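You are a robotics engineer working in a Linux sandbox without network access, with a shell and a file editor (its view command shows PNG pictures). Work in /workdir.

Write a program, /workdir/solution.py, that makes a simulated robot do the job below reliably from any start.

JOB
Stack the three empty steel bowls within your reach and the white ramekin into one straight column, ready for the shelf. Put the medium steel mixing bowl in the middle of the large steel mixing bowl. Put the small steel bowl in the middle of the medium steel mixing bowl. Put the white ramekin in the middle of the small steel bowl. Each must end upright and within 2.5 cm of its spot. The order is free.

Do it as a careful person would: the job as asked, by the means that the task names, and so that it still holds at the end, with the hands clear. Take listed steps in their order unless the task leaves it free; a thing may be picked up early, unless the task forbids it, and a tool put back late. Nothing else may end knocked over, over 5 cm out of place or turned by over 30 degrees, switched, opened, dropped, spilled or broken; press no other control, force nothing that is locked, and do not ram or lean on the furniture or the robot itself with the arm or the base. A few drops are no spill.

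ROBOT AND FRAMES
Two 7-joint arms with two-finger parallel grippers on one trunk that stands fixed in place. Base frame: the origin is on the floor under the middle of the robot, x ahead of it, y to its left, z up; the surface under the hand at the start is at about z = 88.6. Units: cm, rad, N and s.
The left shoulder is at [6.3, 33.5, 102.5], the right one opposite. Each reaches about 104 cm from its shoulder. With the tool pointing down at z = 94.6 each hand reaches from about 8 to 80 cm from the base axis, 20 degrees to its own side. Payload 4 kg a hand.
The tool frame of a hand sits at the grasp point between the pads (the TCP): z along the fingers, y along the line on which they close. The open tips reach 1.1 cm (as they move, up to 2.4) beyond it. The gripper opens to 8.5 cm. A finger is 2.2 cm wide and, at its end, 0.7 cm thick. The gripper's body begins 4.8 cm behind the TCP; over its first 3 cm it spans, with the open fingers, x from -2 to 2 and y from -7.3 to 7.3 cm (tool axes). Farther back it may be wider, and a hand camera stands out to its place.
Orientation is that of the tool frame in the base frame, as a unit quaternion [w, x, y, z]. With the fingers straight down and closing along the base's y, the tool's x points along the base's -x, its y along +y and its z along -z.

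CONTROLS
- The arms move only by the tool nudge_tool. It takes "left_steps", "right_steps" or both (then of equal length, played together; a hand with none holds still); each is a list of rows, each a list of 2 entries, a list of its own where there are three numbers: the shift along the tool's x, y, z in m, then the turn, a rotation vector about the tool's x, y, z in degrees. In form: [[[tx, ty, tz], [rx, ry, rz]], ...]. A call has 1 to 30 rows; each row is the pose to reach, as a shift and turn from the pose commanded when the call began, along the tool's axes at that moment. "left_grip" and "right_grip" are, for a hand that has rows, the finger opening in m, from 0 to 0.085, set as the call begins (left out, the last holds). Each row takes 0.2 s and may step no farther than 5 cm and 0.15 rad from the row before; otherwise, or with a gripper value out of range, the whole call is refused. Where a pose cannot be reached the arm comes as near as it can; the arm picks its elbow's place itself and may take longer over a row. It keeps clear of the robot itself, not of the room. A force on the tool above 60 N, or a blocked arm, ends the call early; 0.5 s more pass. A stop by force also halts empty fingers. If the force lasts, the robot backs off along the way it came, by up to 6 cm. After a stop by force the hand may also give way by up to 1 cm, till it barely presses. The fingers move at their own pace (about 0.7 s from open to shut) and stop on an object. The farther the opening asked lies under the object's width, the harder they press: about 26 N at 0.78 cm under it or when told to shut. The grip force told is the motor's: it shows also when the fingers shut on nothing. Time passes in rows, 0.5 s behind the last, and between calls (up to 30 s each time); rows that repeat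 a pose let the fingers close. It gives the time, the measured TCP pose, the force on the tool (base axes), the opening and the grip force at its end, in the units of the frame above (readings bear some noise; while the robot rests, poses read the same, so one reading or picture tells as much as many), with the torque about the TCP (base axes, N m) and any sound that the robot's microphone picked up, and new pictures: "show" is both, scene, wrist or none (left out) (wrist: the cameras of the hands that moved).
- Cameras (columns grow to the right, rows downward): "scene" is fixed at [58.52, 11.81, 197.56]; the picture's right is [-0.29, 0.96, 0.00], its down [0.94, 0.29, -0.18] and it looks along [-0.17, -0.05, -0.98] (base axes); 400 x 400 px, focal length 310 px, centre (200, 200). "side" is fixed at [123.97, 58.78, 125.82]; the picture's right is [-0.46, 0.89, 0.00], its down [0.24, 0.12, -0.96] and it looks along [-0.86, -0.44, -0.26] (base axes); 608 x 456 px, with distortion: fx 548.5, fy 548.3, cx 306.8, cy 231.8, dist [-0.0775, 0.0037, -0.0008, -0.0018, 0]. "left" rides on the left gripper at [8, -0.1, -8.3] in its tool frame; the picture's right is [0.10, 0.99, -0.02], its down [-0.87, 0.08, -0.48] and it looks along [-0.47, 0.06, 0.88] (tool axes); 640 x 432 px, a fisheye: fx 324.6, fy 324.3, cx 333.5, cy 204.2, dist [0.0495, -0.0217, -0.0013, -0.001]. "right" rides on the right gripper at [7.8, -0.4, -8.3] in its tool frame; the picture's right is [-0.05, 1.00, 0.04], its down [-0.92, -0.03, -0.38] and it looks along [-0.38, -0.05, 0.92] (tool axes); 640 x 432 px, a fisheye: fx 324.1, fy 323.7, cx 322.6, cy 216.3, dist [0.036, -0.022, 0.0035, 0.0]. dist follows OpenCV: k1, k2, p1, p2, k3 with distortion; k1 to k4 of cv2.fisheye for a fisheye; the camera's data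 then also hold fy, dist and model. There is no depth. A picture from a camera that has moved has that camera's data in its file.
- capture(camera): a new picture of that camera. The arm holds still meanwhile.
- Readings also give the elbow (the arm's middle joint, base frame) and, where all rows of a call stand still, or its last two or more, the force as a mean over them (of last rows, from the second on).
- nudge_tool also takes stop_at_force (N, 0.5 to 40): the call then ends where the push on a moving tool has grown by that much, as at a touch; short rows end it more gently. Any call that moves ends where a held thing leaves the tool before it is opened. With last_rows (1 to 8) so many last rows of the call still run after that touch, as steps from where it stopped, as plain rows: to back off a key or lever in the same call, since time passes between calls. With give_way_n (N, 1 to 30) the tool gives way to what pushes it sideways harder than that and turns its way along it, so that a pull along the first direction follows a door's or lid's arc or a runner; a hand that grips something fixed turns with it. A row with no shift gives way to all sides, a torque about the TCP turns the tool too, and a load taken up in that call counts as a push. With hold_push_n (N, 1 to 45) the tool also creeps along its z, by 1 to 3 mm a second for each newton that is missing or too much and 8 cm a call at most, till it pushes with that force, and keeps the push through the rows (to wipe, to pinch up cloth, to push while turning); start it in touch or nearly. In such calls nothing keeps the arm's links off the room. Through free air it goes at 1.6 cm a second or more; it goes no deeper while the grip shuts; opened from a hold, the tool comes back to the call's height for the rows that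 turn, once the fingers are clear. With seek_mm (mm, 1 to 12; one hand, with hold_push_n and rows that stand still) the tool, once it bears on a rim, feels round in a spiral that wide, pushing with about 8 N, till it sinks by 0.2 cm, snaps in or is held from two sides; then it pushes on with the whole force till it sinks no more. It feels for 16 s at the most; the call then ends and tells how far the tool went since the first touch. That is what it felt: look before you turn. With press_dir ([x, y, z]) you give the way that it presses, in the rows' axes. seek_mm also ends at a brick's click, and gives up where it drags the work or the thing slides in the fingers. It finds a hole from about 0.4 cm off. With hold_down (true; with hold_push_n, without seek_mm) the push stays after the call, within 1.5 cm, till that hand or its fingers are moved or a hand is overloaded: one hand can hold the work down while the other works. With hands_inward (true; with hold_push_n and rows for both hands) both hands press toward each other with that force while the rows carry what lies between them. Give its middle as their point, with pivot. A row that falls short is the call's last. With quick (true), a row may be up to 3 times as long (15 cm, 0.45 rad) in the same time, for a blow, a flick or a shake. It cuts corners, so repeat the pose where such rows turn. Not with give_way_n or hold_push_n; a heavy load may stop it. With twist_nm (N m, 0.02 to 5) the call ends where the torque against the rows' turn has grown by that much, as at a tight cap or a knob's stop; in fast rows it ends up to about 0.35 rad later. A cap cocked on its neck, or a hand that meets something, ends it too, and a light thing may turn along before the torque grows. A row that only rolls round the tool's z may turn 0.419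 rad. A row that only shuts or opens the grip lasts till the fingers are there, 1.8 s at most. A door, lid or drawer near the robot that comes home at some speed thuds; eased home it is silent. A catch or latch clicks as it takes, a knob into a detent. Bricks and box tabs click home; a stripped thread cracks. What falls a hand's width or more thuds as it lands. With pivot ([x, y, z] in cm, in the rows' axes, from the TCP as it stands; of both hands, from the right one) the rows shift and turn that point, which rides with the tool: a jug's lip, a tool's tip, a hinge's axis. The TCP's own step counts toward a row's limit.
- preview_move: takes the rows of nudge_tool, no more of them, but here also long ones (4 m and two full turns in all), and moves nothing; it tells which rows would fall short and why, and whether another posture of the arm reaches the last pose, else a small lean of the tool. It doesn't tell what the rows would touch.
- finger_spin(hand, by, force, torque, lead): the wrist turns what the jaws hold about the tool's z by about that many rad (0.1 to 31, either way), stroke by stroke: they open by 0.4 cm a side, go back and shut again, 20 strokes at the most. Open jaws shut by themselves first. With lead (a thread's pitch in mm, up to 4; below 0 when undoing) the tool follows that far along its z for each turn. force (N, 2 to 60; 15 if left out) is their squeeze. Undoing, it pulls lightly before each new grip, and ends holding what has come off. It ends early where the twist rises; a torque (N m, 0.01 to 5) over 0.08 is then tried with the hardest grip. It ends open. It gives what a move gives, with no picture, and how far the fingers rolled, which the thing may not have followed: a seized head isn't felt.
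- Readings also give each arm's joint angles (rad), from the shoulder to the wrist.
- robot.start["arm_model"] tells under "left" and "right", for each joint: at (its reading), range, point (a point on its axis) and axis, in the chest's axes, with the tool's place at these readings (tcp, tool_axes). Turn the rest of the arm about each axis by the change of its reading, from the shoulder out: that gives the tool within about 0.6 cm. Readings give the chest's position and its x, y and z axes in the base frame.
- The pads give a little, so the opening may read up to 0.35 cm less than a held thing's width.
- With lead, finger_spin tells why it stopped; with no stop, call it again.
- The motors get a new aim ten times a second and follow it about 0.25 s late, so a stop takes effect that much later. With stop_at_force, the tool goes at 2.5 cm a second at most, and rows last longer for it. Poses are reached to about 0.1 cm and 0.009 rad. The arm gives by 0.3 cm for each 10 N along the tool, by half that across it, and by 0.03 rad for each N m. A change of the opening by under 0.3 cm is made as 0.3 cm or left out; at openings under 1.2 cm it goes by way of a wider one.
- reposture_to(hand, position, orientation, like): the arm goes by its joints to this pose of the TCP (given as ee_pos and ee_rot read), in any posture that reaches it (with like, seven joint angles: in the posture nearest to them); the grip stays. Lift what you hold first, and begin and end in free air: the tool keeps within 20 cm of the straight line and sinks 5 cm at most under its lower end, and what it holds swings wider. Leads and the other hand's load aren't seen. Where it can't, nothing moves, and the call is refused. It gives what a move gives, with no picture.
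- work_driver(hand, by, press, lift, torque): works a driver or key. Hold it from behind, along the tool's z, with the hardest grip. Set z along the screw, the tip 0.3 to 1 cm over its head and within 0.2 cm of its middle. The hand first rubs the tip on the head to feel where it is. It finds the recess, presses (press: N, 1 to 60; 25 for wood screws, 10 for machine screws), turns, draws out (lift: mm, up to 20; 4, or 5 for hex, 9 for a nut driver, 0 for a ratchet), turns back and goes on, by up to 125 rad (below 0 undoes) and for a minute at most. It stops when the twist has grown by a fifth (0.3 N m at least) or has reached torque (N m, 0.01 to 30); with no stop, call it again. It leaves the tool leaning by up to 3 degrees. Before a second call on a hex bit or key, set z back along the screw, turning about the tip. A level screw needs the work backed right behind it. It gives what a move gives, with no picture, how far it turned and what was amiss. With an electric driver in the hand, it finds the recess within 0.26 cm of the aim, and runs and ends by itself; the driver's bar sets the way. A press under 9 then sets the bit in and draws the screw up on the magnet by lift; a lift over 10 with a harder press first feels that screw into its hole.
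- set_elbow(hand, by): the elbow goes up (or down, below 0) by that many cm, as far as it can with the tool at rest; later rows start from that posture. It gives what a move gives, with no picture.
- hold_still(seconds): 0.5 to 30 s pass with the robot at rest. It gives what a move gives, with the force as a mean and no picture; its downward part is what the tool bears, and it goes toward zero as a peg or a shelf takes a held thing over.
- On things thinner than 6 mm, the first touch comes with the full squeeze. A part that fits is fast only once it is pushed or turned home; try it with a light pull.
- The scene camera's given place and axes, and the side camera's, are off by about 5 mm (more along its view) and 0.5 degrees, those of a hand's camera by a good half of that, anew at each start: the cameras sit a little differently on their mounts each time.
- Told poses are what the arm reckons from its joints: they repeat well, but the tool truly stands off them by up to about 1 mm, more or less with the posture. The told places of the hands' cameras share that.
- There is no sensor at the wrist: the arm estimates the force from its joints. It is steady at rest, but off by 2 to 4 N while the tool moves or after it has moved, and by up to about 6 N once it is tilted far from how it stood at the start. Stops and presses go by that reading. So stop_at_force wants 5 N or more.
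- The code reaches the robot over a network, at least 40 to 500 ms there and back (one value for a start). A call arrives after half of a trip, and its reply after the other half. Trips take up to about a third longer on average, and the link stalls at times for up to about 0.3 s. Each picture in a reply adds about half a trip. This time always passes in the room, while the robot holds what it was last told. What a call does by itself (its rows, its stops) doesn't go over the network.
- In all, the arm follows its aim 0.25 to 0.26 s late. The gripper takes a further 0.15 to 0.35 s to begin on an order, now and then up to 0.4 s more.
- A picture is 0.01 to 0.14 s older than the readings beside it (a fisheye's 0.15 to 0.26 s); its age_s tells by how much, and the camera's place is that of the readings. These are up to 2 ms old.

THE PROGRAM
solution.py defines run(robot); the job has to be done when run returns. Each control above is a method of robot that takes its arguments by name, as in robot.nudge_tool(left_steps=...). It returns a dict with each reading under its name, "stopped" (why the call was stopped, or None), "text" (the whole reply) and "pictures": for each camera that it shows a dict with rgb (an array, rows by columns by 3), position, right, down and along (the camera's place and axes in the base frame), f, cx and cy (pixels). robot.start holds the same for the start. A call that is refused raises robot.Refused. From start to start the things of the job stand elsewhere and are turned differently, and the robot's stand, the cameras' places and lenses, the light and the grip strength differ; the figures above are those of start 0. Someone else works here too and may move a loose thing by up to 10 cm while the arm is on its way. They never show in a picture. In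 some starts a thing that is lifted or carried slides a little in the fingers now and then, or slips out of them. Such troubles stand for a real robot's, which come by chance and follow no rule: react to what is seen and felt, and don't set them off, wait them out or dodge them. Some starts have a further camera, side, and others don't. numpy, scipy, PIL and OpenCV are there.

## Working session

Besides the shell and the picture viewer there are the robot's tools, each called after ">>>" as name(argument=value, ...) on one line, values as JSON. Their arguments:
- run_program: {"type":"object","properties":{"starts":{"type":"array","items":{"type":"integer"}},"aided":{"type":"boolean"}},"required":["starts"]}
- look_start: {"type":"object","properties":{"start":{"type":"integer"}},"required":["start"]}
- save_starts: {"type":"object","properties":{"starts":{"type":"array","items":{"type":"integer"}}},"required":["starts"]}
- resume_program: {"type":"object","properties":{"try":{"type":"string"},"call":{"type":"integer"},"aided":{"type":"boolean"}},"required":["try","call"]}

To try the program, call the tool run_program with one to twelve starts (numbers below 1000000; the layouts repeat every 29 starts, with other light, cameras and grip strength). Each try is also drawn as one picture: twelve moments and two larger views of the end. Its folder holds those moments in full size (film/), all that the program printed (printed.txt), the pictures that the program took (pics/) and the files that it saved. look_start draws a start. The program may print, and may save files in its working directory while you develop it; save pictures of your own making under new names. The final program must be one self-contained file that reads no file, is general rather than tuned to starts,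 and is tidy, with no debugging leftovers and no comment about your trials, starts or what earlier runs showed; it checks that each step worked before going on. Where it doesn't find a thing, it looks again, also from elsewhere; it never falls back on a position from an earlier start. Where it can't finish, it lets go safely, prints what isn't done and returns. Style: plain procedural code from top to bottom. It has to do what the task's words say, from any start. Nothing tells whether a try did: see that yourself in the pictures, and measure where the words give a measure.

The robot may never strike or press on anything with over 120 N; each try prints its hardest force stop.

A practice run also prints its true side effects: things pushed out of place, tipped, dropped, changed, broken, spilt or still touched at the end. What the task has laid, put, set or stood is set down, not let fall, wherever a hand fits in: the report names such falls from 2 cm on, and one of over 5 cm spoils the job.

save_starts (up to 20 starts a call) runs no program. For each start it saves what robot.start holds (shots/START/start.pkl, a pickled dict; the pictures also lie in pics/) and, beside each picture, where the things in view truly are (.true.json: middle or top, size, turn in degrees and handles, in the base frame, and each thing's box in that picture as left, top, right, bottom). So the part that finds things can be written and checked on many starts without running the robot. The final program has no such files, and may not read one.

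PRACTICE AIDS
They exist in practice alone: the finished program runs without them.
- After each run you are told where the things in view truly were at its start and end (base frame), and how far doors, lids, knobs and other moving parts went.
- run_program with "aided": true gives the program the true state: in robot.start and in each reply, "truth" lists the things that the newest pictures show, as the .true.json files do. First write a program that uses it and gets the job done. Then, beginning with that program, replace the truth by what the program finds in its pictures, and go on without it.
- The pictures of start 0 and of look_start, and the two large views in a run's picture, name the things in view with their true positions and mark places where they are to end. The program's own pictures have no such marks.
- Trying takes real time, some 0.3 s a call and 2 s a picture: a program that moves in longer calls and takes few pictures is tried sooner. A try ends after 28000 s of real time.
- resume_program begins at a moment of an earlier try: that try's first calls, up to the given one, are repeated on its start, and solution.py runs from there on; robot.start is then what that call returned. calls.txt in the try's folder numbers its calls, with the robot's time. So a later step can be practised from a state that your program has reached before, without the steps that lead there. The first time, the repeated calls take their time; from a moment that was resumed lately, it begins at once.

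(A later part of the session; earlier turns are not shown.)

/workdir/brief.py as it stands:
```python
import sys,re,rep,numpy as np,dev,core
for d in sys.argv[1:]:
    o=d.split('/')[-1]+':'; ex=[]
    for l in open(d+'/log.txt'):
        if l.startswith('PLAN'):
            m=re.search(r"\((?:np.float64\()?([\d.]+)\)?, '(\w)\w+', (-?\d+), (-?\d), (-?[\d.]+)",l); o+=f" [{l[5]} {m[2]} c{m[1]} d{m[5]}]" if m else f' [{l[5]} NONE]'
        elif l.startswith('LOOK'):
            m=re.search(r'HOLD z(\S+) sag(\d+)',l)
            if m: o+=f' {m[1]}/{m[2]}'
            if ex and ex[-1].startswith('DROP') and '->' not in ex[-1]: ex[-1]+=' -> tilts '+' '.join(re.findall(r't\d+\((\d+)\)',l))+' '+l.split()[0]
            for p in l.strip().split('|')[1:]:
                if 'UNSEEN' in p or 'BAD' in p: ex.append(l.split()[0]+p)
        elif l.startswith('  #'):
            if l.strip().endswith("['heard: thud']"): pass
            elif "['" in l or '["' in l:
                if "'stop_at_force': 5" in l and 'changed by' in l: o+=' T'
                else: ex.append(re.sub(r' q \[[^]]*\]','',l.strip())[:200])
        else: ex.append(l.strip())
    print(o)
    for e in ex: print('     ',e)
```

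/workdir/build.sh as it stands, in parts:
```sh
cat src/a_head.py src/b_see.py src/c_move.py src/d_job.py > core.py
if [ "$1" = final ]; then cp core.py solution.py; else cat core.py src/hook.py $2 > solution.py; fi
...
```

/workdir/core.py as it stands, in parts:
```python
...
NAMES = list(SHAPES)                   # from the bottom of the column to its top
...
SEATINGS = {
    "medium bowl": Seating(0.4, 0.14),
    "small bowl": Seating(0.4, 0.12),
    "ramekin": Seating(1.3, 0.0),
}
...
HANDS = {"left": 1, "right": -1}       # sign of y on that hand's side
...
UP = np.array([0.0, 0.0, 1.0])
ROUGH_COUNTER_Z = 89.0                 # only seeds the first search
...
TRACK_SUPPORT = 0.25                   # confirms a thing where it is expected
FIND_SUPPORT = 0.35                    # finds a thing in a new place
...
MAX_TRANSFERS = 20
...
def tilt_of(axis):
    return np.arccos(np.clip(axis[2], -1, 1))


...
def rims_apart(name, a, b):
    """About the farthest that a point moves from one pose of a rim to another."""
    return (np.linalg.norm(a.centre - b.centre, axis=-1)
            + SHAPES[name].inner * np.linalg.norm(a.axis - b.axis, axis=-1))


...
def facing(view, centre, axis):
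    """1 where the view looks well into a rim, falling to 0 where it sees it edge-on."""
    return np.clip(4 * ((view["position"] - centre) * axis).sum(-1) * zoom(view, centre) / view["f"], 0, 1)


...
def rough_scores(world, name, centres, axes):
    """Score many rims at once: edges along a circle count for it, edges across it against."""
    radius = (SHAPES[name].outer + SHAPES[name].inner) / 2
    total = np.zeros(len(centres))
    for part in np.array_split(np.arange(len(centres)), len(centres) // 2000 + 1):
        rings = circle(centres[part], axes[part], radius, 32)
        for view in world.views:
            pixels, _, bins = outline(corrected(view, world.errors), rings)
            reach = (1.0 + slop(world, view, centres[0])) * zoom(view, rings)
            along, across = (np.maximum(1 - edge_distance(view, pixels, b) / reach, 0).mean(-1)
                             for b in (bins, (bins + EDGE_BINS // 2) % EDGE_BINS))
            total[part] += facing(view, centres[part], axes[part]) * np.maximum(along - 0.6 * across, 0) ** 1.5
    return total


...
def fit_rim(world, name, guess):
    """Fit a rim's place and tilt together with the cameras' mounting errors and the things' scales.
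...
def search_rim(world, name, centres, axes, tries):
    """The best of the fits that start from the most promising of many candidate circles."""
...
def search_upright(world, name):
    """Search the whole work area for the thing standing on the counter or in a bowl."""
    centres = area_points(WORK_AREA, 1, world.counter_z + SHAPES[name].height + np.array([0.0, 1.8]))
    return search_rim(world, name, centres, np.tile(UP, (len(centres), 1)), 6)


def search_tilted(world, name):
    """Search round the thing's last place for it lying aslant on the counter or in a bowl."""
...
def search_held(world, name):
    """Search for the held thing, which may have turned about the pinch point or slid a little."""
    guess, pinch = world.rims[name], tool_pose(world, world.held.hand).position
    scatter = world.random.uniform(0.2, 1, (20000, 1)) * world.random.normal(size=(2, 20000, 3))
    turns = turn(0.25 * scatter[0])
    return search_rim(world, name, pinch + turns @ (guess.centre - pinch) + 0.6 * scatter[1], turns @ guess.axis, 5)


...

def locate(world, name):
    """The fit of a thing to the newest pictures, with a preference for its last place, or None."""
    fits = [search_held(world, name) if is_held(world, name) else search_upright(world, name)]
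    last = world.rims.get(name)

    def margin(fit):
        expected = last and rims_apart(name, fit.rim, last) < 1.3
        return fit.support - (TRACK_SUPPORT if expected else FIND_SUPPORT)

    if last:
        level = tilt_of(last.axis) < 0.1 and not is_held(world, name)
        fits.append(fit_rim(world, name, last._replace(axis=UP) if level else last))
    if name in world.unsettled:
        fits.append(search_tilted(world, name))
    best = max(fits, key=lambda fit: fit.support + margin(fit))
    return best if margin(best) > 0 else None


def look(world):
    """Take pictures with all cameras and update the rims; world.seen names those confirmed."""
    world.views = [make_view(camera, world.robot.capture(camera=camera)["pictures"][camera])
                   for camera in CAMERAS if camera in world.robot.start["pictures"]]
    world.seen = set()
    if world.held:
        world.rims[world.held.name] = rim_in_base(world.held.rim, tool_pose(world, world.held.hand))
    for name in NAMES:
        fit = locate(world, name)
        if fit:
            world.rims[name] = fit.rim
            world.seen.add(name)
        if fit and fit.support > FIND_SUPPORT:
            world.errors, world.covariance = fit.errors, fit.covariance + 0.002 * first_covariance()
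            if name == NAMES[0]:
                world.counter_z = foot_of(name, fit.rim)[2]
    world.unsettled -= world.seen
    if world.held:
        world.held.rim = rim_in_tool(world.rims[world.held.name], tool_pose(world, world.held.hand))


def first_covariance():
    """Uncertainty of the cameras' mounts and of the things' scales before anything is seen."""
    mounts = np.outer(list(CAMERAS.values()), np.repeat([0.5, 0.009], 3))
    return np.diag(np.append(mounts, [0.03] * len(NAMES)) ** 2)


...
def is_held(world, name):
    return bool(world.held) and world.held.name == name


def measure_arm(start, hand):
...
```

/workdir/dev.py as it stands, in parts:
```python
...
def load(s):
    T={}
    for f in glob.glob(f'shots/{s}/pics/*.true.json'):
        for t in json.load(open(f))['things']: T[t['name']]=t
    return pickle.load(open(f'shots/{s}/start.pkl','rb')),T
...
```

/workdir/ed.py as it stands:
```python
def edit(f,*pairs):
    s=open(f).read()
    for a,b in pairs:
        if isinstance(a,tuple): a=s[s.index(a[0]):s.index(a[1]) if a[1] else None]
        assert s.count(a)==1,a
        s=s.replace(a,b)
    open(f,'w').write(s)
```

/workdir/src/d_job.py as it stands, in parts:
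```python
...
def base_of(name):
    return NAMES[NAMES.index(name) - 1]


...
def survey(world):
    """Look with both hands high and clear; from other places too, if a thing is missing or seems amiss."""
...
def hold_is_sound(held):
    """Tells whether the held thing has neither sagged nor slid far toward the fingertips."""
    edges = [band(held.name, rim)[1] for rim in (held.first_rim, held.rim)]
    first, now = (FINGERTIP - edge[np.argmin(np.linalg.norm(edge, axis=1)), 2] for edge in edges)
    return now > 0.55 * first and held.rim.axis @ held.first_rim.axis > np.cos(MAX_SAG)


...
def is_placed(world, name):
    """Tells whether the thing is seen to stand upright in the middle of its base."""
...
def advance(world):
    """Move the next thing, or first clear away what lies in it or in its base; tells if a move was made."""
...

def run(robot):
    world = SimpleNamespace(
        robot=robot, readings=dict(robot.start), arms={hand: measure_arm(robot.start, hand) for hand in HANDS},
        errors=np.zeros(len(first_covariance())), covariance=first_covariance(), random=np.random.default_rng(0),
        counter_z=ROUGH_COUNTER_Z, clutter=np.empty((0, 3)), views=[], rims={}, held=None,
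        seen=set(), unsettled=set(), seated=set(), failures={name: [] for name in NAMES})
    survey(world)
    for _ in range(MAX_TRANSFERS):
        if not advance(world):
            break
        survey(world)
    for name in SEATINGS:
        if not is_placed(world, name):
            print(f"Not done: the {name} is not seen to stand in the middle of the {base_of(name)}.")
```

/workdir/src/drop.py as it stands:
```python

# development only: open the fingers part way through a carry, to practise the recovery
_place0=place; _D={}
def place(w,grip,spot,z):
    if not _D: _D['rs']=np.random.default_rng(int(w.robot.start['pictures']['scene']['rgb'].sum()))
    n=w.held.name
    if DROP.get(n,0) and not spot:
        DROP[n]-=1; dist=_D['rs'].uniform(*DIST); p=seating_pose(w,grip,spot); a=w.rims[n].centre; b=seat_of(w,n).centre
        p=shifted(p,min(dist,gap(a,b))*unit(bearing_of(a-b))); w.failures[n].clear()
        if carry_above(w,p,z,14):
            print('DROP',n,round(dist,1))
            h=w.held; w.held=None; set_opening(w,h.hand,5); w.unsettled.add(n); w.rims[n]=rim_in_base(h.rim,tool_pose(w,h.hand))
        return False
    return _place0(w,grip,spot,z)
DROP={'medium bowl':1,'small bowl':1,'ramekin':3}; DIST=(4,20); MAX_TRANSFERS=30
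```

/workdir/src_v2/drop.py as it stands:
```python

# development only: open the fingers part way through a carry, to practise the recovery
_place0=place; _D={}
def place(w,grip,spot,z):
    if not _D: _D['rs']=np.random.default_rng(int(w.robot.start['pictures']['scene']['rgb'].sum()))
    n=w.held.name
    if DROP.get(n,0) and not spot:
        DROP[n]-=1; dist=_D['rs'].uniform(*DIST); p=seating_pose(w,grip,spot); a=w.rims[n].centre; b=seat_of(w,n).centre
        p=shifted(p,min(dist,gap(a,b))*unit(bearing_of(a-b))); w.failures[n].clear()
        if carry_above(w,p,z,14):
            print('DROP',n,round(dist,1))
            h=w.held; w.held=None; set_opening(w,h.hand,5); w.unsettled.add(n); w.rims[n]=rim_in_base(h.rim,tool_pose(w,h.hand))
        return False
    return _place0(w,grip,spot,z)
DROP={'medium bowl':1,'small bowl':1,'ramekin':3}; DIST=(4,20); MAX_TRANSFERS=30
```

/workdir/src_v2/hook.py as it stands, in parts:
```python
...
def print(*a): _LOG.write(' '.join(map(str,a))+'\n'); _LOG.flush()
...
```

>>> run_program(starts=[61,62,63,64,65,66,67,68,69,70,71,72], aided=true)

```text
start 61: the program ran to its end; ended at 264 s after 141 calls; force stops 0; side effects: none; picture: runs/014_start61/film.png
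truly, at the start (base frame, cm): steel mixing bowl middle [75.1, 24.6, 94.0], turned -88.0 degrees; line bowl top [46.4, -10.4, 89.9], turned -167.0 degrees; small steel bowl middle [32.5, 36.8, 92.3], turned -12.0 degrees; bowl m top [75.1, 24.6, 89.9], turned -88.0 degrees; ramekin middle [31.2, 13.2, 91.7], turned 22.0 degrees; bowl s top [32.5, 36.8, 89.9], turned -12.0 degrees; large steel mixing bowl middle [46.4, -10.4, 95.3], turned -167.0 degrees; red tumbler middle [36.6, 54.8, 96.3], turned -157.0 degrees
truly, at the end (base frame, cm): steel mixing bowl middle [46.4, -10.3, 94.4], turned -129.0 degrees; line bowl top [46.3, -10.3, 89.9], turned -168.0 degrees; small steel bowl middle [46.8, -10.5, 93.1], turned -147.0 degrees; bowl m top [46.4, -10.3, 90.3], turned -129.0 degrees; ramekin middle [47.0, -10.6, 93.8], turned -1.0 degrees; bowl s top [46.8, -10.5, 90.7], turned -147.0 degrees; red tumbler middle [36.6, 54.8, 96.3], turned -157.0 degrees; white vinegar bottle middle [36.8, 69.8, 102.6], turned -159.0 degrees; large steel mixing bowl middle [46.3, -10.3, 95.3], turned -168.0 degrees

start 62: the program ran to its end; ended at 234 s after 141 calls; force stops 0; side effects: none; picture: runs/014_start62/film.png
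truly, at the start (base frame, cm): steel mixing bowl middle [58.4, 5.9, 93.2], turned -7.0 degrees; line bowl top [48.9, -25.2, 89.1], turned 8.0 degrees; small steel bowl middle [34.5, 20.3, 91.5], turned 168.0 degrees; bowl m top [58.4, 5.9, 89.1], turned -7.0 degrees; ramekin middle [32.2, 0.2, 90.8], turned -143.0 degrees; bowl s top [34.5, 20.3, 89.1], turned 168.0 degrees; large steel mixing bowl middle [48.9, -25.2, 94.5], turned 8.0 degrees; red tumbler middle [40.7, 43.4, 95.5], turned -163.0 degrees
truly, at the end (base frame, cm): steel mixing bowl middle [49.2, -25.0, 93.6], turned -16.0 degrees; line bowl top [49.1, -25.1, 89.1], turned 7.0 degrees; small steel bowl middle [49.6, -24.9, 92.3], turned 122.0 degrees; bowl m top [49.2, -25.0, 89.5], turned -16.0 degrees; ramekin middle [49.6, -24.9, 93.0], turned 161.0 degrees; bowl s top [49.6, -24.9, 89.9], turned 122.0 degrees; red tumbler middle [40.7, 43.4, 95.5], turned -163.0 degrees; white vinegar bottle middle [35.0, 58.3, 100.9], turned 145.0 degrees; large steel mixing bowl middle [49.1, -25.1, 94.5], turned 7.0 degrees; garlic powder jar middle [68.5, -40.5, 99.3], turned -109.0 degrees

start 63: the program ran to its end; ended at 254 s after 160 calls; force stops 0; side effects: none; picture: runs/014_start63/film.png
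truly, at the start (base frame, cm): steel mixing bowl middle [74.7, 2.4, 94.4], turned -163.0 degrees; line bowl top [52.5, -29.9, 90.4], turned -172.0 degrees; small steel bowl middle [46.3, 14.5, 92.7], turned -174.0 degrees; bowl m top [74.7, 2.4, 90.4], turned -163.0 degrees; ramekin middle [37.2, -4.9, 92.1], turned -164.0 degrees; bowl s top [46.3, 14.5, 90.4], turned -174.0 degrees; large steel mixing bowl middle [52.5, -29.9, 95.8], turned -172.0 degrees; red tumbler middle [45.5, 39.4, 96.7], turned 172.0 degrees
truly, at the end (base frame, cm): steel mixing bowl middle [52.1, -30.0, 94.8], turned 171.0 degrees; line bowl top [52.5, -29.9, 90.4], turned -172.0 degrees; small steel bowl middle [52.5, -30.2, 93.6], turned 152.0 degrees; bowl m top [52.0, -30.0, 90.8], turned 171.0 degrees; ramekin middle [52.7, -30.2, 94.2], turned -146.0 degrees; bowl s top [52.5, -30.2, 91.2], turned 152.0 degrees; white vinegar bottle middle [44.5, 56.1, 103.0], turned -168.0 degrees; red tumbler middle [45.5, 39.4, 96.7], turned 172.0 degrees; large steel mixing bowl middle [52.5, -29.9, 95.8], turned -172.0 degrees

start 64: the program ran to its end; ended at 292 s after 141 calls; force stops 0; side effects: none; picture: runs/014_start64/film.png
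truly, at the start (base frame, cm): steel mixing bowl middle [66.4, 14.2, 93.0], turned -180.0 degrees; line bowl top [54.7, -24.8, 88.9], turned 79.0 degrees; small steel bowl middle [42.0, 19.8, 91.3], turned 18.0 degrees; bowl m top [66.4, 14.2, 88.9], turned -180.0 degrees; ramekin middle [43.4, 2.4, 90.7], turned -73.0 degrees; bowl s top [42.0, 19.8, 88.9], turned 18.0 degrees; red tumbler middle [37.4, 36.2, 95.3], turned -138.0 degrees; large steel mixing bowl middle [54.7, -24.8, 94.3], turned 79.0 degrees
truly, at the end (base frame, cm): steel mixing bowl middle [54.8, -24.7, 93.4], turned 155.0 degrees; line bowl top [55.1, -24.8, 88.9], turned 79.0 degrees; small steel bowl middle [55.3, -24.5, 92.1], turned -14.0 degrees; bowl m top [54.7, -24.7, 89.4], turned 155.0 degrees; ramekin middle [55.3, -24.6, 92.8], turned -106.0 degrees; bowl s top [55.2, -24.5, 89.8], turned -14.0 degrees; red tumbler middle [37.4, 36.2, 95.3], turned -138.0 degrees; white vinegar bottle middle [39.7, 60.3, 100.2], turned -156.0 degrees; large steel mixing bowl middle [55.1, -24.8, 94.3], turned 79.0 degrees

start 65: the program ran to its end; ended at 277 s after 166 calls; force stops 0; side effects: none; picture: runs/014_start65/film.png
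truly, at the start (base frame, cm): steel mixing bowl middle [67.3, 21.8, 93.2], turned -179.0 degrees; line bowl top [54.3, -16.7, 89.2], turned 160.0 degrees; small steel bowl middle [43.3, 32.3, 91.6], turned 92.0 degrees; bowl m top [67.3, 21.8, 89.2], turned -179.0 degrees; ramekin middle [48.1, 18.8, 90.9], turned -14.0 degrees; bowl s top [43.3, 32.3, 89.2], turned 92.0 degrees; red tumbler middle [43.8, 50.6, 95.6], turned -160.0 degrees; large steel mixing bowl middle [54.3, -16.7, 94.6], turned 160.0 degrees; white vinegar bottle middle [42.0, 63.3, 101.1], turned 180.0 degrees
truly, at the end (base frame, cm): steel mixing bowl middle [54.2, -16.9, 93.6], turned -178.0 degrees; line bowl top [54.4, -16.8, 89.2], turned 160.0 degrees; small steel bowl middle [54.3, -16.4, 92.4], turned 37.0 degrees; bowl m top [54.2, -16.9, 89.6], turned -178.0 degrees; ramekin middle [54.3, -16.4, 93.0], turned -37.0 degrees; bowl s top [54.3, -16.4, 90.0], turned 37.0 degrees; red tumbler middle [43.8, 50.6, 95.6], turned -160.0 degrees; white vinegar bottle middle [42.0, 63.3, 101.1], turned 180.0 degrees; large steel mixing bowl middle [54.4, -16.8, 94.6], turned 160.0 degrees

start 66: the program ran to its end; ended at 262 s after 164 calls; force stops 0; side effects: none; picture: runs/014_start66/film.png
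truly, at the start (base frame, cm): steel mixing bowl middle [68.0, 9.6, 93.2], turned -9.0 degrees; line bowl top [52.5, -23.8, 89.2], turned -170.0 degrees; small steel bowl middle [38.2, 18.8, 91.6], turned -150.0 degrees; bowl m top [68.0, 9.6, 89.2], turned -9.0 degrees; ramekin middle [38.6, -3.1, 90.9], turned -85.0 degrees; bowl s top [38.2, 18.8, 89.2], turned -150.0 degrees; red tumbler middle [35.2, 35.7, 95.6], turned -126.0 degrees; large steel mixing bowl middle [52.5, -23.8, 94.6], turned -170.0 degrees; white vinegar bottle middle [39.3, 61.4, 101.2], turned 155.0 degrees
truly, at the end (base frame, cm): steel mixing bowl middle [52.1, -23.6, 93.6], turned -37.0 degrees; line bowl top [52.2, -23.7, 89.2], turned -170.0 degrees; small steel bowl middle [51.7, -23.9, 92.4], turned -145.0 degrees; bowl m top [52.1, -23.6, 89.6], turned -37.0 degrees; ramekin middle [51.7, -24.0, 93.1], turned -122.0 degrees; bowl s top [51.7, -23.9, 90.0], turned -145.0 degrees; red tumbler middle [35.2, 35.7, 95.6], turned -126.0 degrees; white vinegar bottle middle [39.3, 61.4, 101.2], turned 155.0 degrees; large steel mixing bowl middle [52.2, -23.7, 94.6], turned -170.0 degrees

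start 67: the program ran to its end; ended at 237 s after 140 calls; force stops 0; side effects: none; picture: runs/014_start67/film.png
truly, at the start (base frame, cm): steel mixing bowl middle [62.5, 0.2, 93.8], turned 160.0 degrees; line bowl top [45.0, -32.0, 89.8], turned -91.0 degrees; small steel bowl middle [39.2, 14.5, 92.2], turned 97.0 degrees; bowl m top [62.5, 0.2, 89.8], turned 160.0 degrees; ramekin middle [34.9, 1.6, 91.5], turned 155.0 degrees; bowl s top [39.2, 14.5, 89.8], turned 97.0 degrees; large steel mixing bowl middle [45.0, -32.0, 95.2], turned -91.0 degrees; red tumbler middle [41.1, 34.5, 96.2], turned -176.0 degrees
truly, at the end (base frame, cm): steel mixing bowl middle [45.0, -31.8, 94.2], turned 130.0 degrees; line bowl top [44.9, -31.9, 89.8], turned -90.0 degrees; small steel bowl middle [45.3, -31.7, 93.0], turned 70.0 degrees; bowl m top [45.0, -31.8, 90.2], turned 130.0 degrees; ramekin middle [45.2, -31.6, 93.6], turned 92.0 degrees; bowl s top [45.3, -31.7, 90.6], turned 70.0 degrees; white vinegar bottle middle [40.1, 55.0, 101.5], turned -173.0 degrees; red tumbler middle [41.1, 34.5, 96.2], turned -176.0 degrees; large steel mixing bowl middle [44.9, -31.9, 95.2], turned -90.0 degrees

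start 68: the program ran to its end; ended at 294 s after 143 calls; force stops 0; side effects: none; picture: runs/014_start68/film.png
truly, at the start (base frame, cm): steel mixing bowl middle [84.1, 13.5, 92.8], turned -9.0 degrees; line bowl top [47.2, -16.1, 88.8], turned 93.0 degrees; small steel bowl middle [39.4, 31.0, 91.2], turned 11.0 degrees; bowl m top [84.1, 13.5, 88.8], turned -9.0 degrees; ramekin middle [42.1, 13.6, 90.5], turned 80.0 degrees; bowl s top [39.4, 31.0, 88.8], turned 11.0 degrees; large steel mixing bowl middle [47.2, -16.1, 94.2], turned 93.0 degrees; red tumbler middle [40.4, 45.1, 95.1], turned -151.0 degrees; white vinegar bottle middle [43.9, 59.3, 101.4], turned -136.0 degrees
truly, at the end (base frame, cm): steel mixing bowl middle [47.4, -16.0, 93.2], turned -45.0 degrees; line bowl top [47.4, -16.3, 88.8], turned 93.0 degrees; small steel bowl middle [47.7, -15.7, 92.0], turned -96.0 degrees; bowl m top [47.4, -16.0, 89.2], turned -45.0 degrees; ramekin middle [47.7, -15.6, 92.6], turned 53.0 degrees; bowl s top [47.7, -15.7, 89.6], turned -96.0 degrees; red tumbler middle [40.4, 45.1, 95.1], turned -151.0 degrees; white vinegar bottle middle [43.9, 59.3, 101.4], turned -136.0 degrees; large steel mixing bowl middle [47.4, -16.3, 94.2], turned 93.0 degrees

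start 69: the program ran to its end; ended at 279 s after 163 calls; force stops 0; side effects: none; picture: runs/014_start69/film.png
truly, at the start (base frame, cm): steel mixing bowl middle [66.1, 9.3, 94.0], turned 172.0 degrees; line bowl top [46.8, -24.7, 90.0], turned -176.0 degrees; small steel bowl middle [41.9, 17.2, 92.4], turned 118.0 degrees; bowl m top [66.1, 9.3, 90.0], turned 172.0 degrees; ramekin middle [38.2, 2.3, 91.7], turned -11.0 degrees; bowl s top [41.9, 17.2, 90.0], turned 118.0 degrees; large steel mixing bowl middle [46.8, -24.7, 95.4], turned -176.0 degrees; red tumbler middle [45.3, 38.9, 96.3], turned 154.0 degrees; garlic powder jar middle [78.4, -32.5, 99.0], turned -100.0 degrees; white vinegar bottle middle [35.3, 61.0, 101.4], turned -168.0 degrees
truly, at the end (base frame, cm): steel mixing bowl middle [46.5, -24.4, 94.4], turned 141.0 degrees; line bowl top [46.5, -24.5, 90.0], turned -175.0 degrees; small steel bowl middle [46.5, -24.6, 93.2], turned 35.0 degrees; bowl m top [46.5, -24.4, 90.4], turned 141.0 degrees; ramekin middle [46.5, -24.6, 93.8], turned -40.0 degrees; bowl s top [46.5, -24.6, 90.8], turned 35.0 degrees; red tumbler middle [45.3, 38.9, 96.3], turned 154.0 degrees; white vinegar bottle middle [35.3, 61.0, 101.4], turned -168.0 degrees; large steel mixing bowl middle [46.5, -24.5, 95.4], turned -175.0 degrees

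start 70: the program ran to its end; ended at 268 s after 166 calls; force stops 0; side effects: none; picture: runs/014_start70/film.png
truly, at the start (base frame, cm): steel mixing bowl middle [60.1, 8.2, 92.7], turned 165.0 degrees; line bowl top [45.5, -25.7, 88.6], turned -65.0 degrees; small steel bowl middle [34.5, 17.9, 91.0], turned -20.0 degrees; bowl m top [60.1, 8.2, 88.6], turned 165.0 degrees; ramekin middle [32.6, 1.8, 90.4], turned 125.0 degrees; bowl s top [34.5, 17.9, 88.6], turned -20.0 degrees; red tumbler middle [35.2, 32.8, 95.0], turned 171.0 degrees; large steel mixing bowl middle [45.5, -25.7, 94.0], turned -65.0 degrees
truly, at the end (base frame, cm): steel mixing bowl middle [45.7, -25.7, 93.1], turned 139.0 degrees; line bowl top [45.6, -25.9, 88.6], turned -66.0 degrees; small steel bowl middle [46.1, -25.7, 91.8], turned -57.0 degrees; bowl m top [45.7, -25.7, 89.1], turned 139.0 degrees; ramekin middle [46.0, -25.8, 92.5], turned 100.0 degrees; bowl s top [46.1, -25.7, 89.5], turned -57.0 degrees; red tumbler middle [35.2, 32.8, 95.0], turned 171.0 degrees; white vinegar bottle middle [32.0, 62.9, 101.7], turned 175.0 degrees; large steel mixing bowl middle [45.6, -25.9, 94.0], turned -66.0 degrees

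start 71: the program ran to its end; ended at 270 s after 161 calls; force stops 0; side effects: none; picture: runs/014_start71/film.png
truly, at the start (base frame, cm): steel mixing bowl middle [74.5, 4.2, 93.0], turned 177.0 degrees; line bowl top [46.5, -28.7, 89.0], turned -88.0 degrees; small steel bowl middle [44.9, 19.0, 91.4], turned -68.0 degrees; bowl m top [74.5, 4.2, 89.0], turned 177.0 degrees; ramekin middle [48.1, -1.2, 90.7], turned 95.0 degrees; bowl s top [44.9, 19.0, 89.0], turned -68.0 degrees; red tumbler middle [40.9, 40.8, 95.4], turned -168.0 degrees; large steel mixing bowl middle [46.5, -28.7, 94.4], turned -88.0 degrees; white vinegar bottle middle [51.1, 59.8, 101.5], turned -132.0 degrees
truly, at the end (base frame, cm): steel mixing bowl middle [46.0, -28.7, 93.4], turned 150.0 degrees; line bowl top [46.0, -28.8, 89.0], turned -88.0 degrees; small steel bowl middle [45.6, -29.2, 92.2], turned -107.0 degrees; bowl m top [46.0, -28.7, 89.4], turned 150.0 degrees; ramekin middle [45.6, -29.2, 92.8], turned 63.0 degrees; bowl s top [45.6, -29.2, 89.8], turned -107.0 degrees; red tumbler middle [40.9, 40.8, 95.4], turned -168.0 degrees; white vinegar bottle middle [51.1, 59.8, 101.5], turned -132.0 degrees; large steel mixing bowl middle [46.0, -28.8, 94.4], turned -88.0 degrees

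start 72: the program ran to its end; ended at 229 s after 139 calls; force stops 0; side effects: none; picture: runs/014_start72/film.png
truly, at the start (base frame, cm): steel mixing bowl middle [71.3, 9.5, 94.2], turned 12.0 degrees; line bowl top [56.7, -25.2, 90.1], turned -167.0 degrees; small steel bowl middle [44.0, 22.7, 92.5], turned 75.0 degrees; bowl m top [71.3, 9.5, 90.1], turned 12.0 degrees; ramekin middle [41.0, 0.7, 91.9], turned 117.0 degrees; bowl s top [44.0, 22.7, 90.1], turned 75.0 degrees; large steel mixing bowl middle [56.7, -25.2, 95.5], turned -167.0 degrees; red tumbler middle [37.8, 37.9, 96.5], turned 159.0 degrees
truly, at the end (base frame, cm): steel mixing bowl middle [56.3, -25.2, 94.6], turned -10.0 degrees; line bowl top [56.4, -25.3, 90.1], turned -167.0 degrees; small steel bowl middle [56.2, -25.4, 93.3], turned 31.0 degrees; bowl m top [56.3, -25.2, 90.5], turned -10.0 degrees; ramekin middle [56.4, -25.5, 94.0], turned 89.0 degrees; bowl s top [56.2, -25.4, 90.9], turned 31.0 degrees; red tumbler middle [37.8, 37.9, 96.5], turned 159.0 degrees; white vinegar bottle middle [32.1, 67.4, 101.8], turned -171.0 degrees; large steel mixing bowl middle [56.4, -25.3, 95.5], turned -167.0 degrees
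```

```bash
cd /workdir && python3 brief.py runs/014_* | cut -c1-260
```

```text
014_start61: [m l c0.0 d1.8] -1.9/1 -1.8/2 -1.9/2 T [s l c0.9 d0.5] -0.5/2 -0.5/2 -0.7/2 T [r r c0.0 d-0.2] 0.2/1 0.0/1 0.0/2 T
      LOOK17 s UNSEEN 0.24/0.22 t1(0) e+0.4+0.6+0.5 
014_start62: [m r c0.0 d1.8] -1.3/2 -1.2/5 -1.2/5 T [s r c0.0 d0.5] -0.3/2 0.2/4 0.5/4 T [r r c0.0 d-0.2] 0.2/3 0.1/2 0.3/2 T
014_start63: [m r c0.3 d1.8] -2.0/0 -2.0/1 -2.0/0 T [s r c0.0 d0.5] -0.2/2 0.1/4 -0.2/4 T [r r c0.0 d-0.2] [r r c0.3 d-0.2] 0.2/1 0.0/2 -0.1/2 T
      LOOK0 l 0.50/0.00 t0(0) e-0.1-0.8-0.9 BAD 
014_start64: [m r c0.2 d1.8] -2.0/1 -0.9/3 -0.9/4 T [s r c0.0 d0.5] 0.6/6 1.3/9 1.0/9 T [r r c0.0 d-0.2] 0.2/2 0.2/2 0.1/2 T
014_start65: [m l c0.3 d1.8] -1.5/2 -1.5/3 -1.5/3 T [s l c1.3 d0.5] [s l c1.5 d0.5] -0.4/1 -0.5/3 -0.5/2 T [r l c3.2 d-0.2] -0.0/3 0.0/2 0.4/1 T
014_start66: [m r c0.1 d1.8] -1.7/1 -1.7/1 -1.7/1 T [s r c0.0 d0.5] [s r c0.3 d0.5] -0.6/2 -0.5/1 -0.5/2 T [r r c0.0 d-0.2] 0.1/1 0.2/1 0.1/2 T
      LOOK0 l 0.57/0.00 t0(0) e-0.0+1.0-0.3 BAD 
      LOOK1 l 0.49/0.28 t1(0) e-0.1+1.1-0.3 BAD 
014_start67: [m r c0.2 d1.8] -1.4/3 -1.4/3 -1.4/3 T [s r c0.1 d0.5] -0.8/2 -0.9/4 -1.0/4 T [r r c0.0 d-0.2] -0.1/3 0.0/1 0.3/1 T
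014_start68: [m l c1.2 d1.8] -1.7/2 -1.6/3 -1.5/3 T [s l c0.6 d0.5] -0.5/1 -0.6/2 -0.5/2 T [r l c0.7 d-0.2] 0.2/2 0.2/2 0.3/1 T
014_start69: [m r c0.0 d1.8] -1.9/1 -1.9/2 -1.9/2 T [s r c0.0 d0.5] [s r c1.1 d0.5] -0.3/2 -0.6/2 -0.6/3 T [r r c0.0 d-0.2] 0.3/1 0.3/0 0.4/1 T
014_start70: [m r c0.3 d1.8] [m l c0.3 d1.8] -1.7/1 -1.7/1 -1.8/1 T [s r c0.0 d0.5] -0.5/1 -0.7/1 -0.7/2 T [r r c0.0 d-0.2] 0.5/2 0.0/2 0.4/2 T
      LOOK0 r 0.68/0.26 t3(0) e+0.7+0.6-0.4 BAD
014_start71: [m r c0.5 d1.8] [m r c0.3 d1.8] -1.8/1 -1.8/1 -1.8/1 T [s r c0.0 d0.5] -0.1/1 -0.3/1 -0.4/3 T [r r c0.0 d-0.2] 0.2/2 0.3/1 0.2/3 T
014_start72: [m r c0.5 d1.8] -2.1/1 -1.9/1 -1.8/1 T [s r c0.3 d0.5] -0.5/2 -0.5/2 -0.6/1 T [r r c0.0 d-0.2] 0.0/1 -0.1/2 -0.1/2 T
```

```bash
cd /workdir && python3 - <<'E'
import dev,collections,numpy as np
C=collections.defaultdict(list)
for s in range(20):
    st,T=dev.load(s)
    for n,t in T.items(): C[n].append(t.get('centre') or t.get('top'))
for n,v in C.items():
    v=np.array([x for x in v if x]); print(n,len(v),v.min(0) if len(v) else '',v.max(0) if len(v) else '')
E
```

```text
steel mixing bowl 20 [58.4 -1.7 92.4] [84.1 25.2 94.4]
line bowl 20 [ 41.6 -34.8  88.4] [ 56.7 -10.4  90.4]
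small steel bowl 20 [32.5  9.9 90.8] [46.3 38.6 92.7]
bowl m 20 [58.4 -1.7 88.4] [84.1 25.2 90.4]
ramekin 20 [31.2 -6.8 90.1] [49.5 18.8 92.1]
bowl s 20 [32.5  9.9 88.4] [46.3 38.6 90.4]
red tumbler 20 [35.2 32.8 94.8] [46.9 54.8 96.7]
large steel mixing bowl 20 [ 41.6 -34.8  93.8] [ 56.7 -10.4  95.8]
white vinegar bottle 9 [30.7 54.4 99.8] [ 47.1  69.8 102.6]
garlic powder jar 6 [ 73.4 -40.7  98.3] [ 79.2 -23.9 100.4]
```

View /workdir/runs/014_start68/film.png

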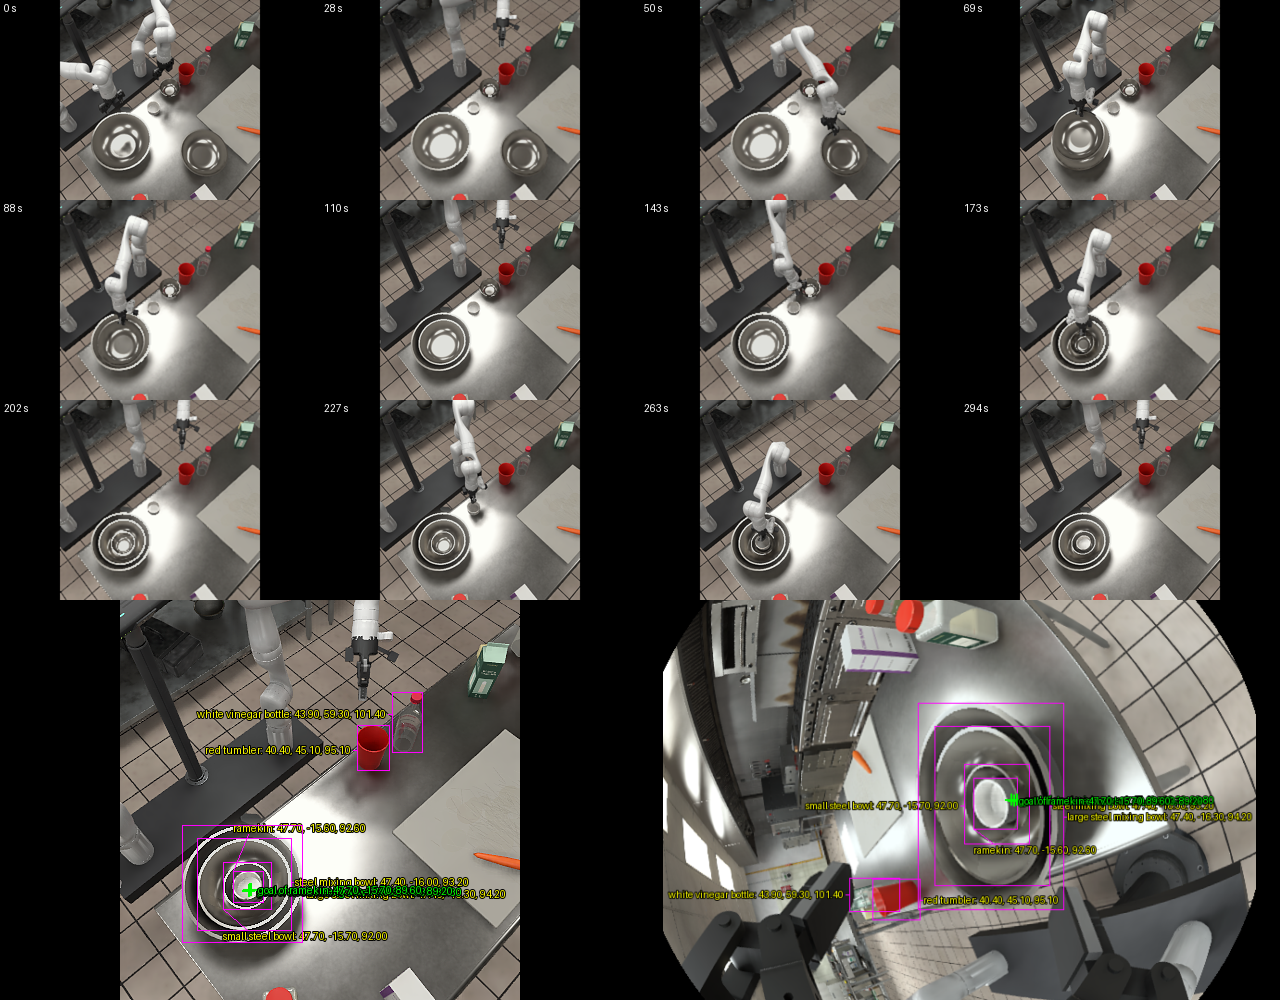

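```bash
cd /workdir && cat > e5.py <<'E'
from ed import edit
edit('src/b_see.py',
(('def locate(','def look('),
'''def support_needed(world, name, rim):
    last = world.rims.get(name)
    return TRACK_SUPPORT if last and rims_apart(name, rim, last) < 1.3 else FIND_SUPPORT


def locate(world, name):
    """The fit of a thing to the newest pictures, with a preference for its last place, or None."""
    fits = [search_held(world, name) if is_held(world, name) else search_upright(world, name)]
    last = world.rims.get(name)
    if last:
        level = tilt_of(last.axis) < 0.1 and not is_held(world, name)
        fits.append(fit_rim(world, name, last._replace(axis=UP) if level else last))
    if name in world.unsettled:
        fits.append(search_tilted(world, name))
    best = max(fits, key=lambda fit: fit.support - support_needed(world, name, fit.rim) / 2)
    return best if best.support > support_needed(world, name, best.rim) else None


'''),
('''            total[part] += facing(view, centres[part], axes[part]) * np.maximum(along - 0.6 * across, 0) ** 1.5
''','''            score = np.maximum(along - 0.6 * across, 0) ** 1.5
            total[part] += facing(view, centres[part], axes[part]) * score
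'''),
('''    return search_rim(world, name, pinch + turns @ (guess.centre - pinch) + 0.6 * scatter[1], turns @ guess.axis, 5)
''','''    centres = pinch + turns @ (guess.centre - pinch) + 0.6 * scatter[1]
    return search_rim(world, name, centres, turns @ guess.axis, 5)
'''))
edit('src/d_job.py',('now > 0.55 * first','now > 0.68 * first'),
(('def run(',None),'''def run(robot):
    world = SimpleNamespace(
        robot=robot,
        readings=dict(robot.start),
        arms={hand: measure_arm(robot.start, hand) for hand in HANDS},
        random=np.random.default_rng(0),
        views=[],                                      # the newest pictures
        errors=np.zeros(len(first_covariance())),      # of the cameras' mounts and the things' scales
        covariance=first_covariance(),
        counter_z=ROUGH_COUNTER_Z,
        clutter=np.empty((0, 3)),                      # points on other things to keep off
        rims={},                                       # where each thing was last known to be
        seen=set(),                                    # the things confirmed since the last move of one
        unsettled=set(),                               # those that may lie aslant
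        seated=set(),                                  # those set down in their bases
        held=None,
        failures={name: [] for name in NAMES})         # the pinch poses that did not work
    survey(world)
    for _ in range(MAX_TRANSFERS):
        if not advance(world):
            break
        survey(world)
    undone = [name for name in SEATINGS if not is_placed(world, name)]
    for name in undone:
        print(f"Not done: the {name} is not seen to stand in the middle of the {base_of(name)}.")
    if not undone:
        print("Done: the bowls and the ramekin stand in one column.")
'''))
E
python3 e5.py; cat > src/back.py <<'E'

# development only: declare the first hold of each thing unsound, to practise putting it back
_sound0=hold_is_sound; _B=set()
def hold_is_sound(h):
    if h.name not in _B: _B.add(h.name); print('BACK',h.name); return False
    return _sound0(h)
E
sed -i "s/^DROP=.*/DROP={'medium bowl':1,'small bowl':1,'ramekin':1}; DIST=(10,28); MAX_TRANSFERS=30/" src/drop.py; sh build.sh dev "src/drop.py src/back.py"; awk 'length>110{print FILENAME": "FNR": "length}' core.py; wc core.py; python3 -m pyflakes core.py 2>&1 | head
```

```text
core.py: 575: 112
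core.py: 825: 113
  979  5600 45132 core.py
python3.13: No module named pyflakes
```

>>> run_program(starts=[73,74,75,76,77,87], aided=true)

```text
start 73: the program ran to its end; ended at 549 s after 286 calls; force stops 0; side effects: ramekin was dropped, not set down; picture: runs/015_start73/film.png
truly, at the start (base frame, cm): steel mixing bowl middle [65.1, 13.9, 94.3], turned -180.0 degrees; line bowl top [42.5, -27.5, 90.2], turned 101.0 degrees; small steel bowl middle [43.8, 24.6, 92.6], turned 6.0 degrees; bowl m top [65.1, 13.9, 90.2], turned -180.0 degrees; ramekin middle [34.3, 10.8, 92.0], turned 92.0 degrees; bowl s top [43.8, 24.6, 90.2], turned 6.0 degrees; large steel mixing bowl middle [42.5, -27.5, 95.6], turned 101.0 degrees; red tumbler middle [46.6, 43.5, 96.6], turned -146.0 degrees
truly, at the end (base frame, cm): steel mixing bowl middle [42.0, -27.9, 94.7], turned 153.0 degrees; line bowl top [42.0, -28.1, 90.2], turned 101.0 degrees; small steel bowl middle [42.1, -27.8, 93.4], turned -45.0 degrees; bowl m top [42.0, -27.8, 90.7], turned 153.0 degrees; bowl s top [42.1, -27.8, 91.1], turned -45.0 degrees; white vinegar bottle middle [40.9, 63.1, 102.3], turned 136.0 degrees; red tumbler middle [46.6, 43.5, 96.6], turned -146.0 degrees; large steel mixing bowl middle [42.0, -28.1, 95.6], turned 101.0 degrees

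start 74: the program ran to its end; ended at 396 s after 204 calls; force stops 0; side effects: bowl s was dropped, not set down; picture: runs/015_start74/film.png
truly, at the start (base frame, cm): steel mixing bowl middle [67.0, 16.9, 92.4], turned 102.0 degrees; line bowl top [54.4, -13.3, 88.4], turned 165.0 degrees; small steel bowl middle [38.9, 35.8, 90.8], turned 87.0 degrees; bowl m top [67.0, 16.9, 88.4], turned 102.0 degrees; ramekin middle [45.9, 17.6, 90.1], turned 74.0 degrees; bowl s top [38.9, 35.8, 88.4], turned 87.0 degrees; large steel mixing bowl middle [54.4, -13.3, 93.8], turned 165.0 degrees; red tumbler middle [40.0, 50.9, 94.8], turned -179.0 degrees
truly, at the end (base frame, cm): steel mixing bowl middle [54.0, -13.8, 92.8], turned 82.0 degrees; line bowl top [54.0, -13.8, 88.4], turned 165.0 degrees; small steel bowl middle [34.9, -8.1, 1.8], turned 94.0 degrees; bowl m top [54.0, -13.8, 88.8], turned 82.0 degrees; ramekin middle [45.9, 17.6, 90.1], turned 74.0 degrees; bowl s top [34.9, -8.1, -0.6], turned 94.0 degrees; white vinegar bottle middle [39.5, 65.9, 101.1], turned 147.0 degrees; red tumbler middle [40.0, 50.9, 94.8], turned -179.0 degrees

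start 75: the program ran to its end; ended at 336 s after 169 calls; force stops 0; side effects: bowl s tipped; bowl s was dropped, not set down; picture: runs/015_start75/film.png
truly, at the start (base frame, cm): steel mixing bowl middle [59.5, 25.2, 92.4], turned -158.0 degrees; line bowl top [47.9, -17.1, 88.4], turned -172.0 degrees; small steel bowl middle [33.7, 29.9, 90.8], turned 14.0 degrees; bowl m top [59.5, 25.2, 88.4], turned -158.0 degrees; ramekin middle [31.3, 14.5, 90.1], turned 111.0 degrees; bowl s top [33.7, 29.9, 88.4], turned 14.0 degrees; large steel mixing bowl middle [47.9, -17.1, 93.8], turned -172.0 degrees; red tumbler middle [36.3, 51.6, 94.8], turned 161.0 degrees; garlic powder jar middle [72.1, -24.3, 97.6], turned -93.0 degrees
truly, at the end (base frame, cm): steel mixing bowl middle [47.7, -17.9, 93.0], turned 171.0 degrees; small steel bowl middle [47.9, -18.9, 92.4], turned 47.0 degrees; ramekin middle [31.3, 14.5, 90.1], turned 111.0 degrees; bowl s top [47.9, -18.6, 94.7], turned 47.0 degrees; white vinegar bottle middle [35.1, 67.7, 99.8], turned -177.0 degrees; red tumbler middle [36.3, 51.6, 94.8], turned 161.0 degrees

start 76: the program ran to its end; ended at 526 s after 320 calls; force stops 0; side effects: none; picture: runs/015_start76/film.png
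truly, at the start (base frame, cm): steel mixing bowl middle [67.7, 20.6, 93.7], turned 167.0 degrees; line bowl top [56.2, -12.4, 89.7], turned -106.0 degrees; small steel bowl middle [39.6, 32.2, 92.0], turned -66.0 degrees; bowl m top [67.7, 20.6, 89.7], turned 167.0 degrees; ramekin middle [45.7, 16.0, 91.4], turned -113.0 degrees; bowl s top [39.6, 32.2, 89.7], turned -66.0 degrees; large steel mixing bowl middle [56.2, -12.4, 95.1], turned -106.0 degrees; red tumbler middle [46.9, 50.7, 96.0], turned -122.0 degrees
truly, at the end (base frame, cm): steel mixing bowl middle [55.7, -12.9, 94.1], turned 129.0 degrees; line bowl top [55.8, -12.9, 89.7], turned -107.0 degrees; small steel bowl middle [55.8, -12.8, 92.8], turned -135.0 degrees; bowl m top [55.7, -12.9, 90.1], turned 129.0 degrees; ramekin middle [55.9, -13.0, 93.5], turned -135.0 degrees; bowl s top [55.8, -12.8, 90.5], turned -135.0 degrees; red tumbler middle [46.9, 50.7, 96.0], turned -122.0 degrees; white vinegar bottle middle [47.1, 69.0, 101.3], turned -178.0 degrees

start 77: the program ran to its end; ended at 338 s after 159 calls; force stops 0; side effects: bowl m was dropped, not set down; bowl s was dropped, not set down; picture: runs/015_start77/film.png
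truly, at the start (base frame, cm): steel mixing bowl middle [65.4, 1.8, 93.9], turned 12.0 degrees; line bowl top [41.6, -31.2, 89.8], turned 90.0 degrees; small steel bowl middle [39.5, 10.9, 92.2], turned 172.0 degrees; bowl m top [65.4, 1.8, 89.8], turned 12.0 degrees; ramekin middle [40.9, -6.8, 91.5], turned -163.0 degrees; bowl s top [39.5, 10.9, 89.8], turned 172.0 degrees; large steel mixing bowl middle [41.6, -31.2, 95.2], turned 90.0 degrees; red tumbler middle [36.2, 39.5, 96.2], turned -134.0 degrees
truly, at the end (base frame, cm): steel mixing bowl middle [40.9, -32.2, 94.4], turned -23.0 degrees; line bowl top [41.4, -31.4, 89.8], turned 90.0 degrees; small steel bowl middle [30.6, -6.7, 3.2], turned 108.0 degrees; bowl m top [40.8, -32.4, 90.4], turned -23.0 degrees; ramekin middle [41.0, -6.6, 91.5], turned -163.0 degrees; white vinegar bottle middle [37.2, 61.3, 102.6], turned -138.0 degrees; red tumbler middle [36.2, 39.5, 96.2], turned -134.0 degrees; large steel mixing bowl middle [41.4, -31.4, 95.2], turned 90.0 degrees

start 87: the program ran to its end; ended at 666 s after 348 calls; force stops 0; side effects: ramekin tipped; ramekin was dropped, not set down; picture: runs/015_start87/film.png
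truly, at the start (base frame, cm): steel mixing bowl middle [68.6, 23.5, 93.0], turned -99.0 degrees; line bowl top [47.1, -16.9, 89.0], turned -166.0 degrees; small steel bowl middle [36.5, 38.6, 91.4], turned 73.0 degrees; bowl m top [68.6, 23.5, 89.0], turned -99.0 degrees; ramekin middle [40.7, 13.1, 90.7], turned -27.0 degrees; bowl s top [36.5, 38.6, 89.0], turned 73.0 degrees; large steel mixing bowl middle [47.1, -16.9, 94.4], turned -166.0 degrees; red tumbler middle [38.5, 53.6, 95.4], turned 166.0 degrees; white vinegar bottle middle [30.7, 69.4, 101.1], turned -142.0 degrees
truly, at the end (base frame, cm): steel mixing bowl middle [46.9, -16.8, 93.4], turned -111.0 degrees; line bowl top [46.8, -16.8, 89.0], turned -166.0 degrees; small steel bowl middle [47.0, -17.2, 92.2], turned 62.0 degrees; bowl m top [46.9, -16.8, 89.4], turned -111.0 degrees; ramekin middle [36.8, 15.8, 92.5], turned 22.0 degrees; bowl s top [47.0, -17.2, 89.8], turned 62.0 degrees; red tumbler middle [38.5, 53.6, 95.4], turned 166.0 degrees; white vinegar bottle middle [30.7, 69.4, 101.1], turned -142.0 degrees
```

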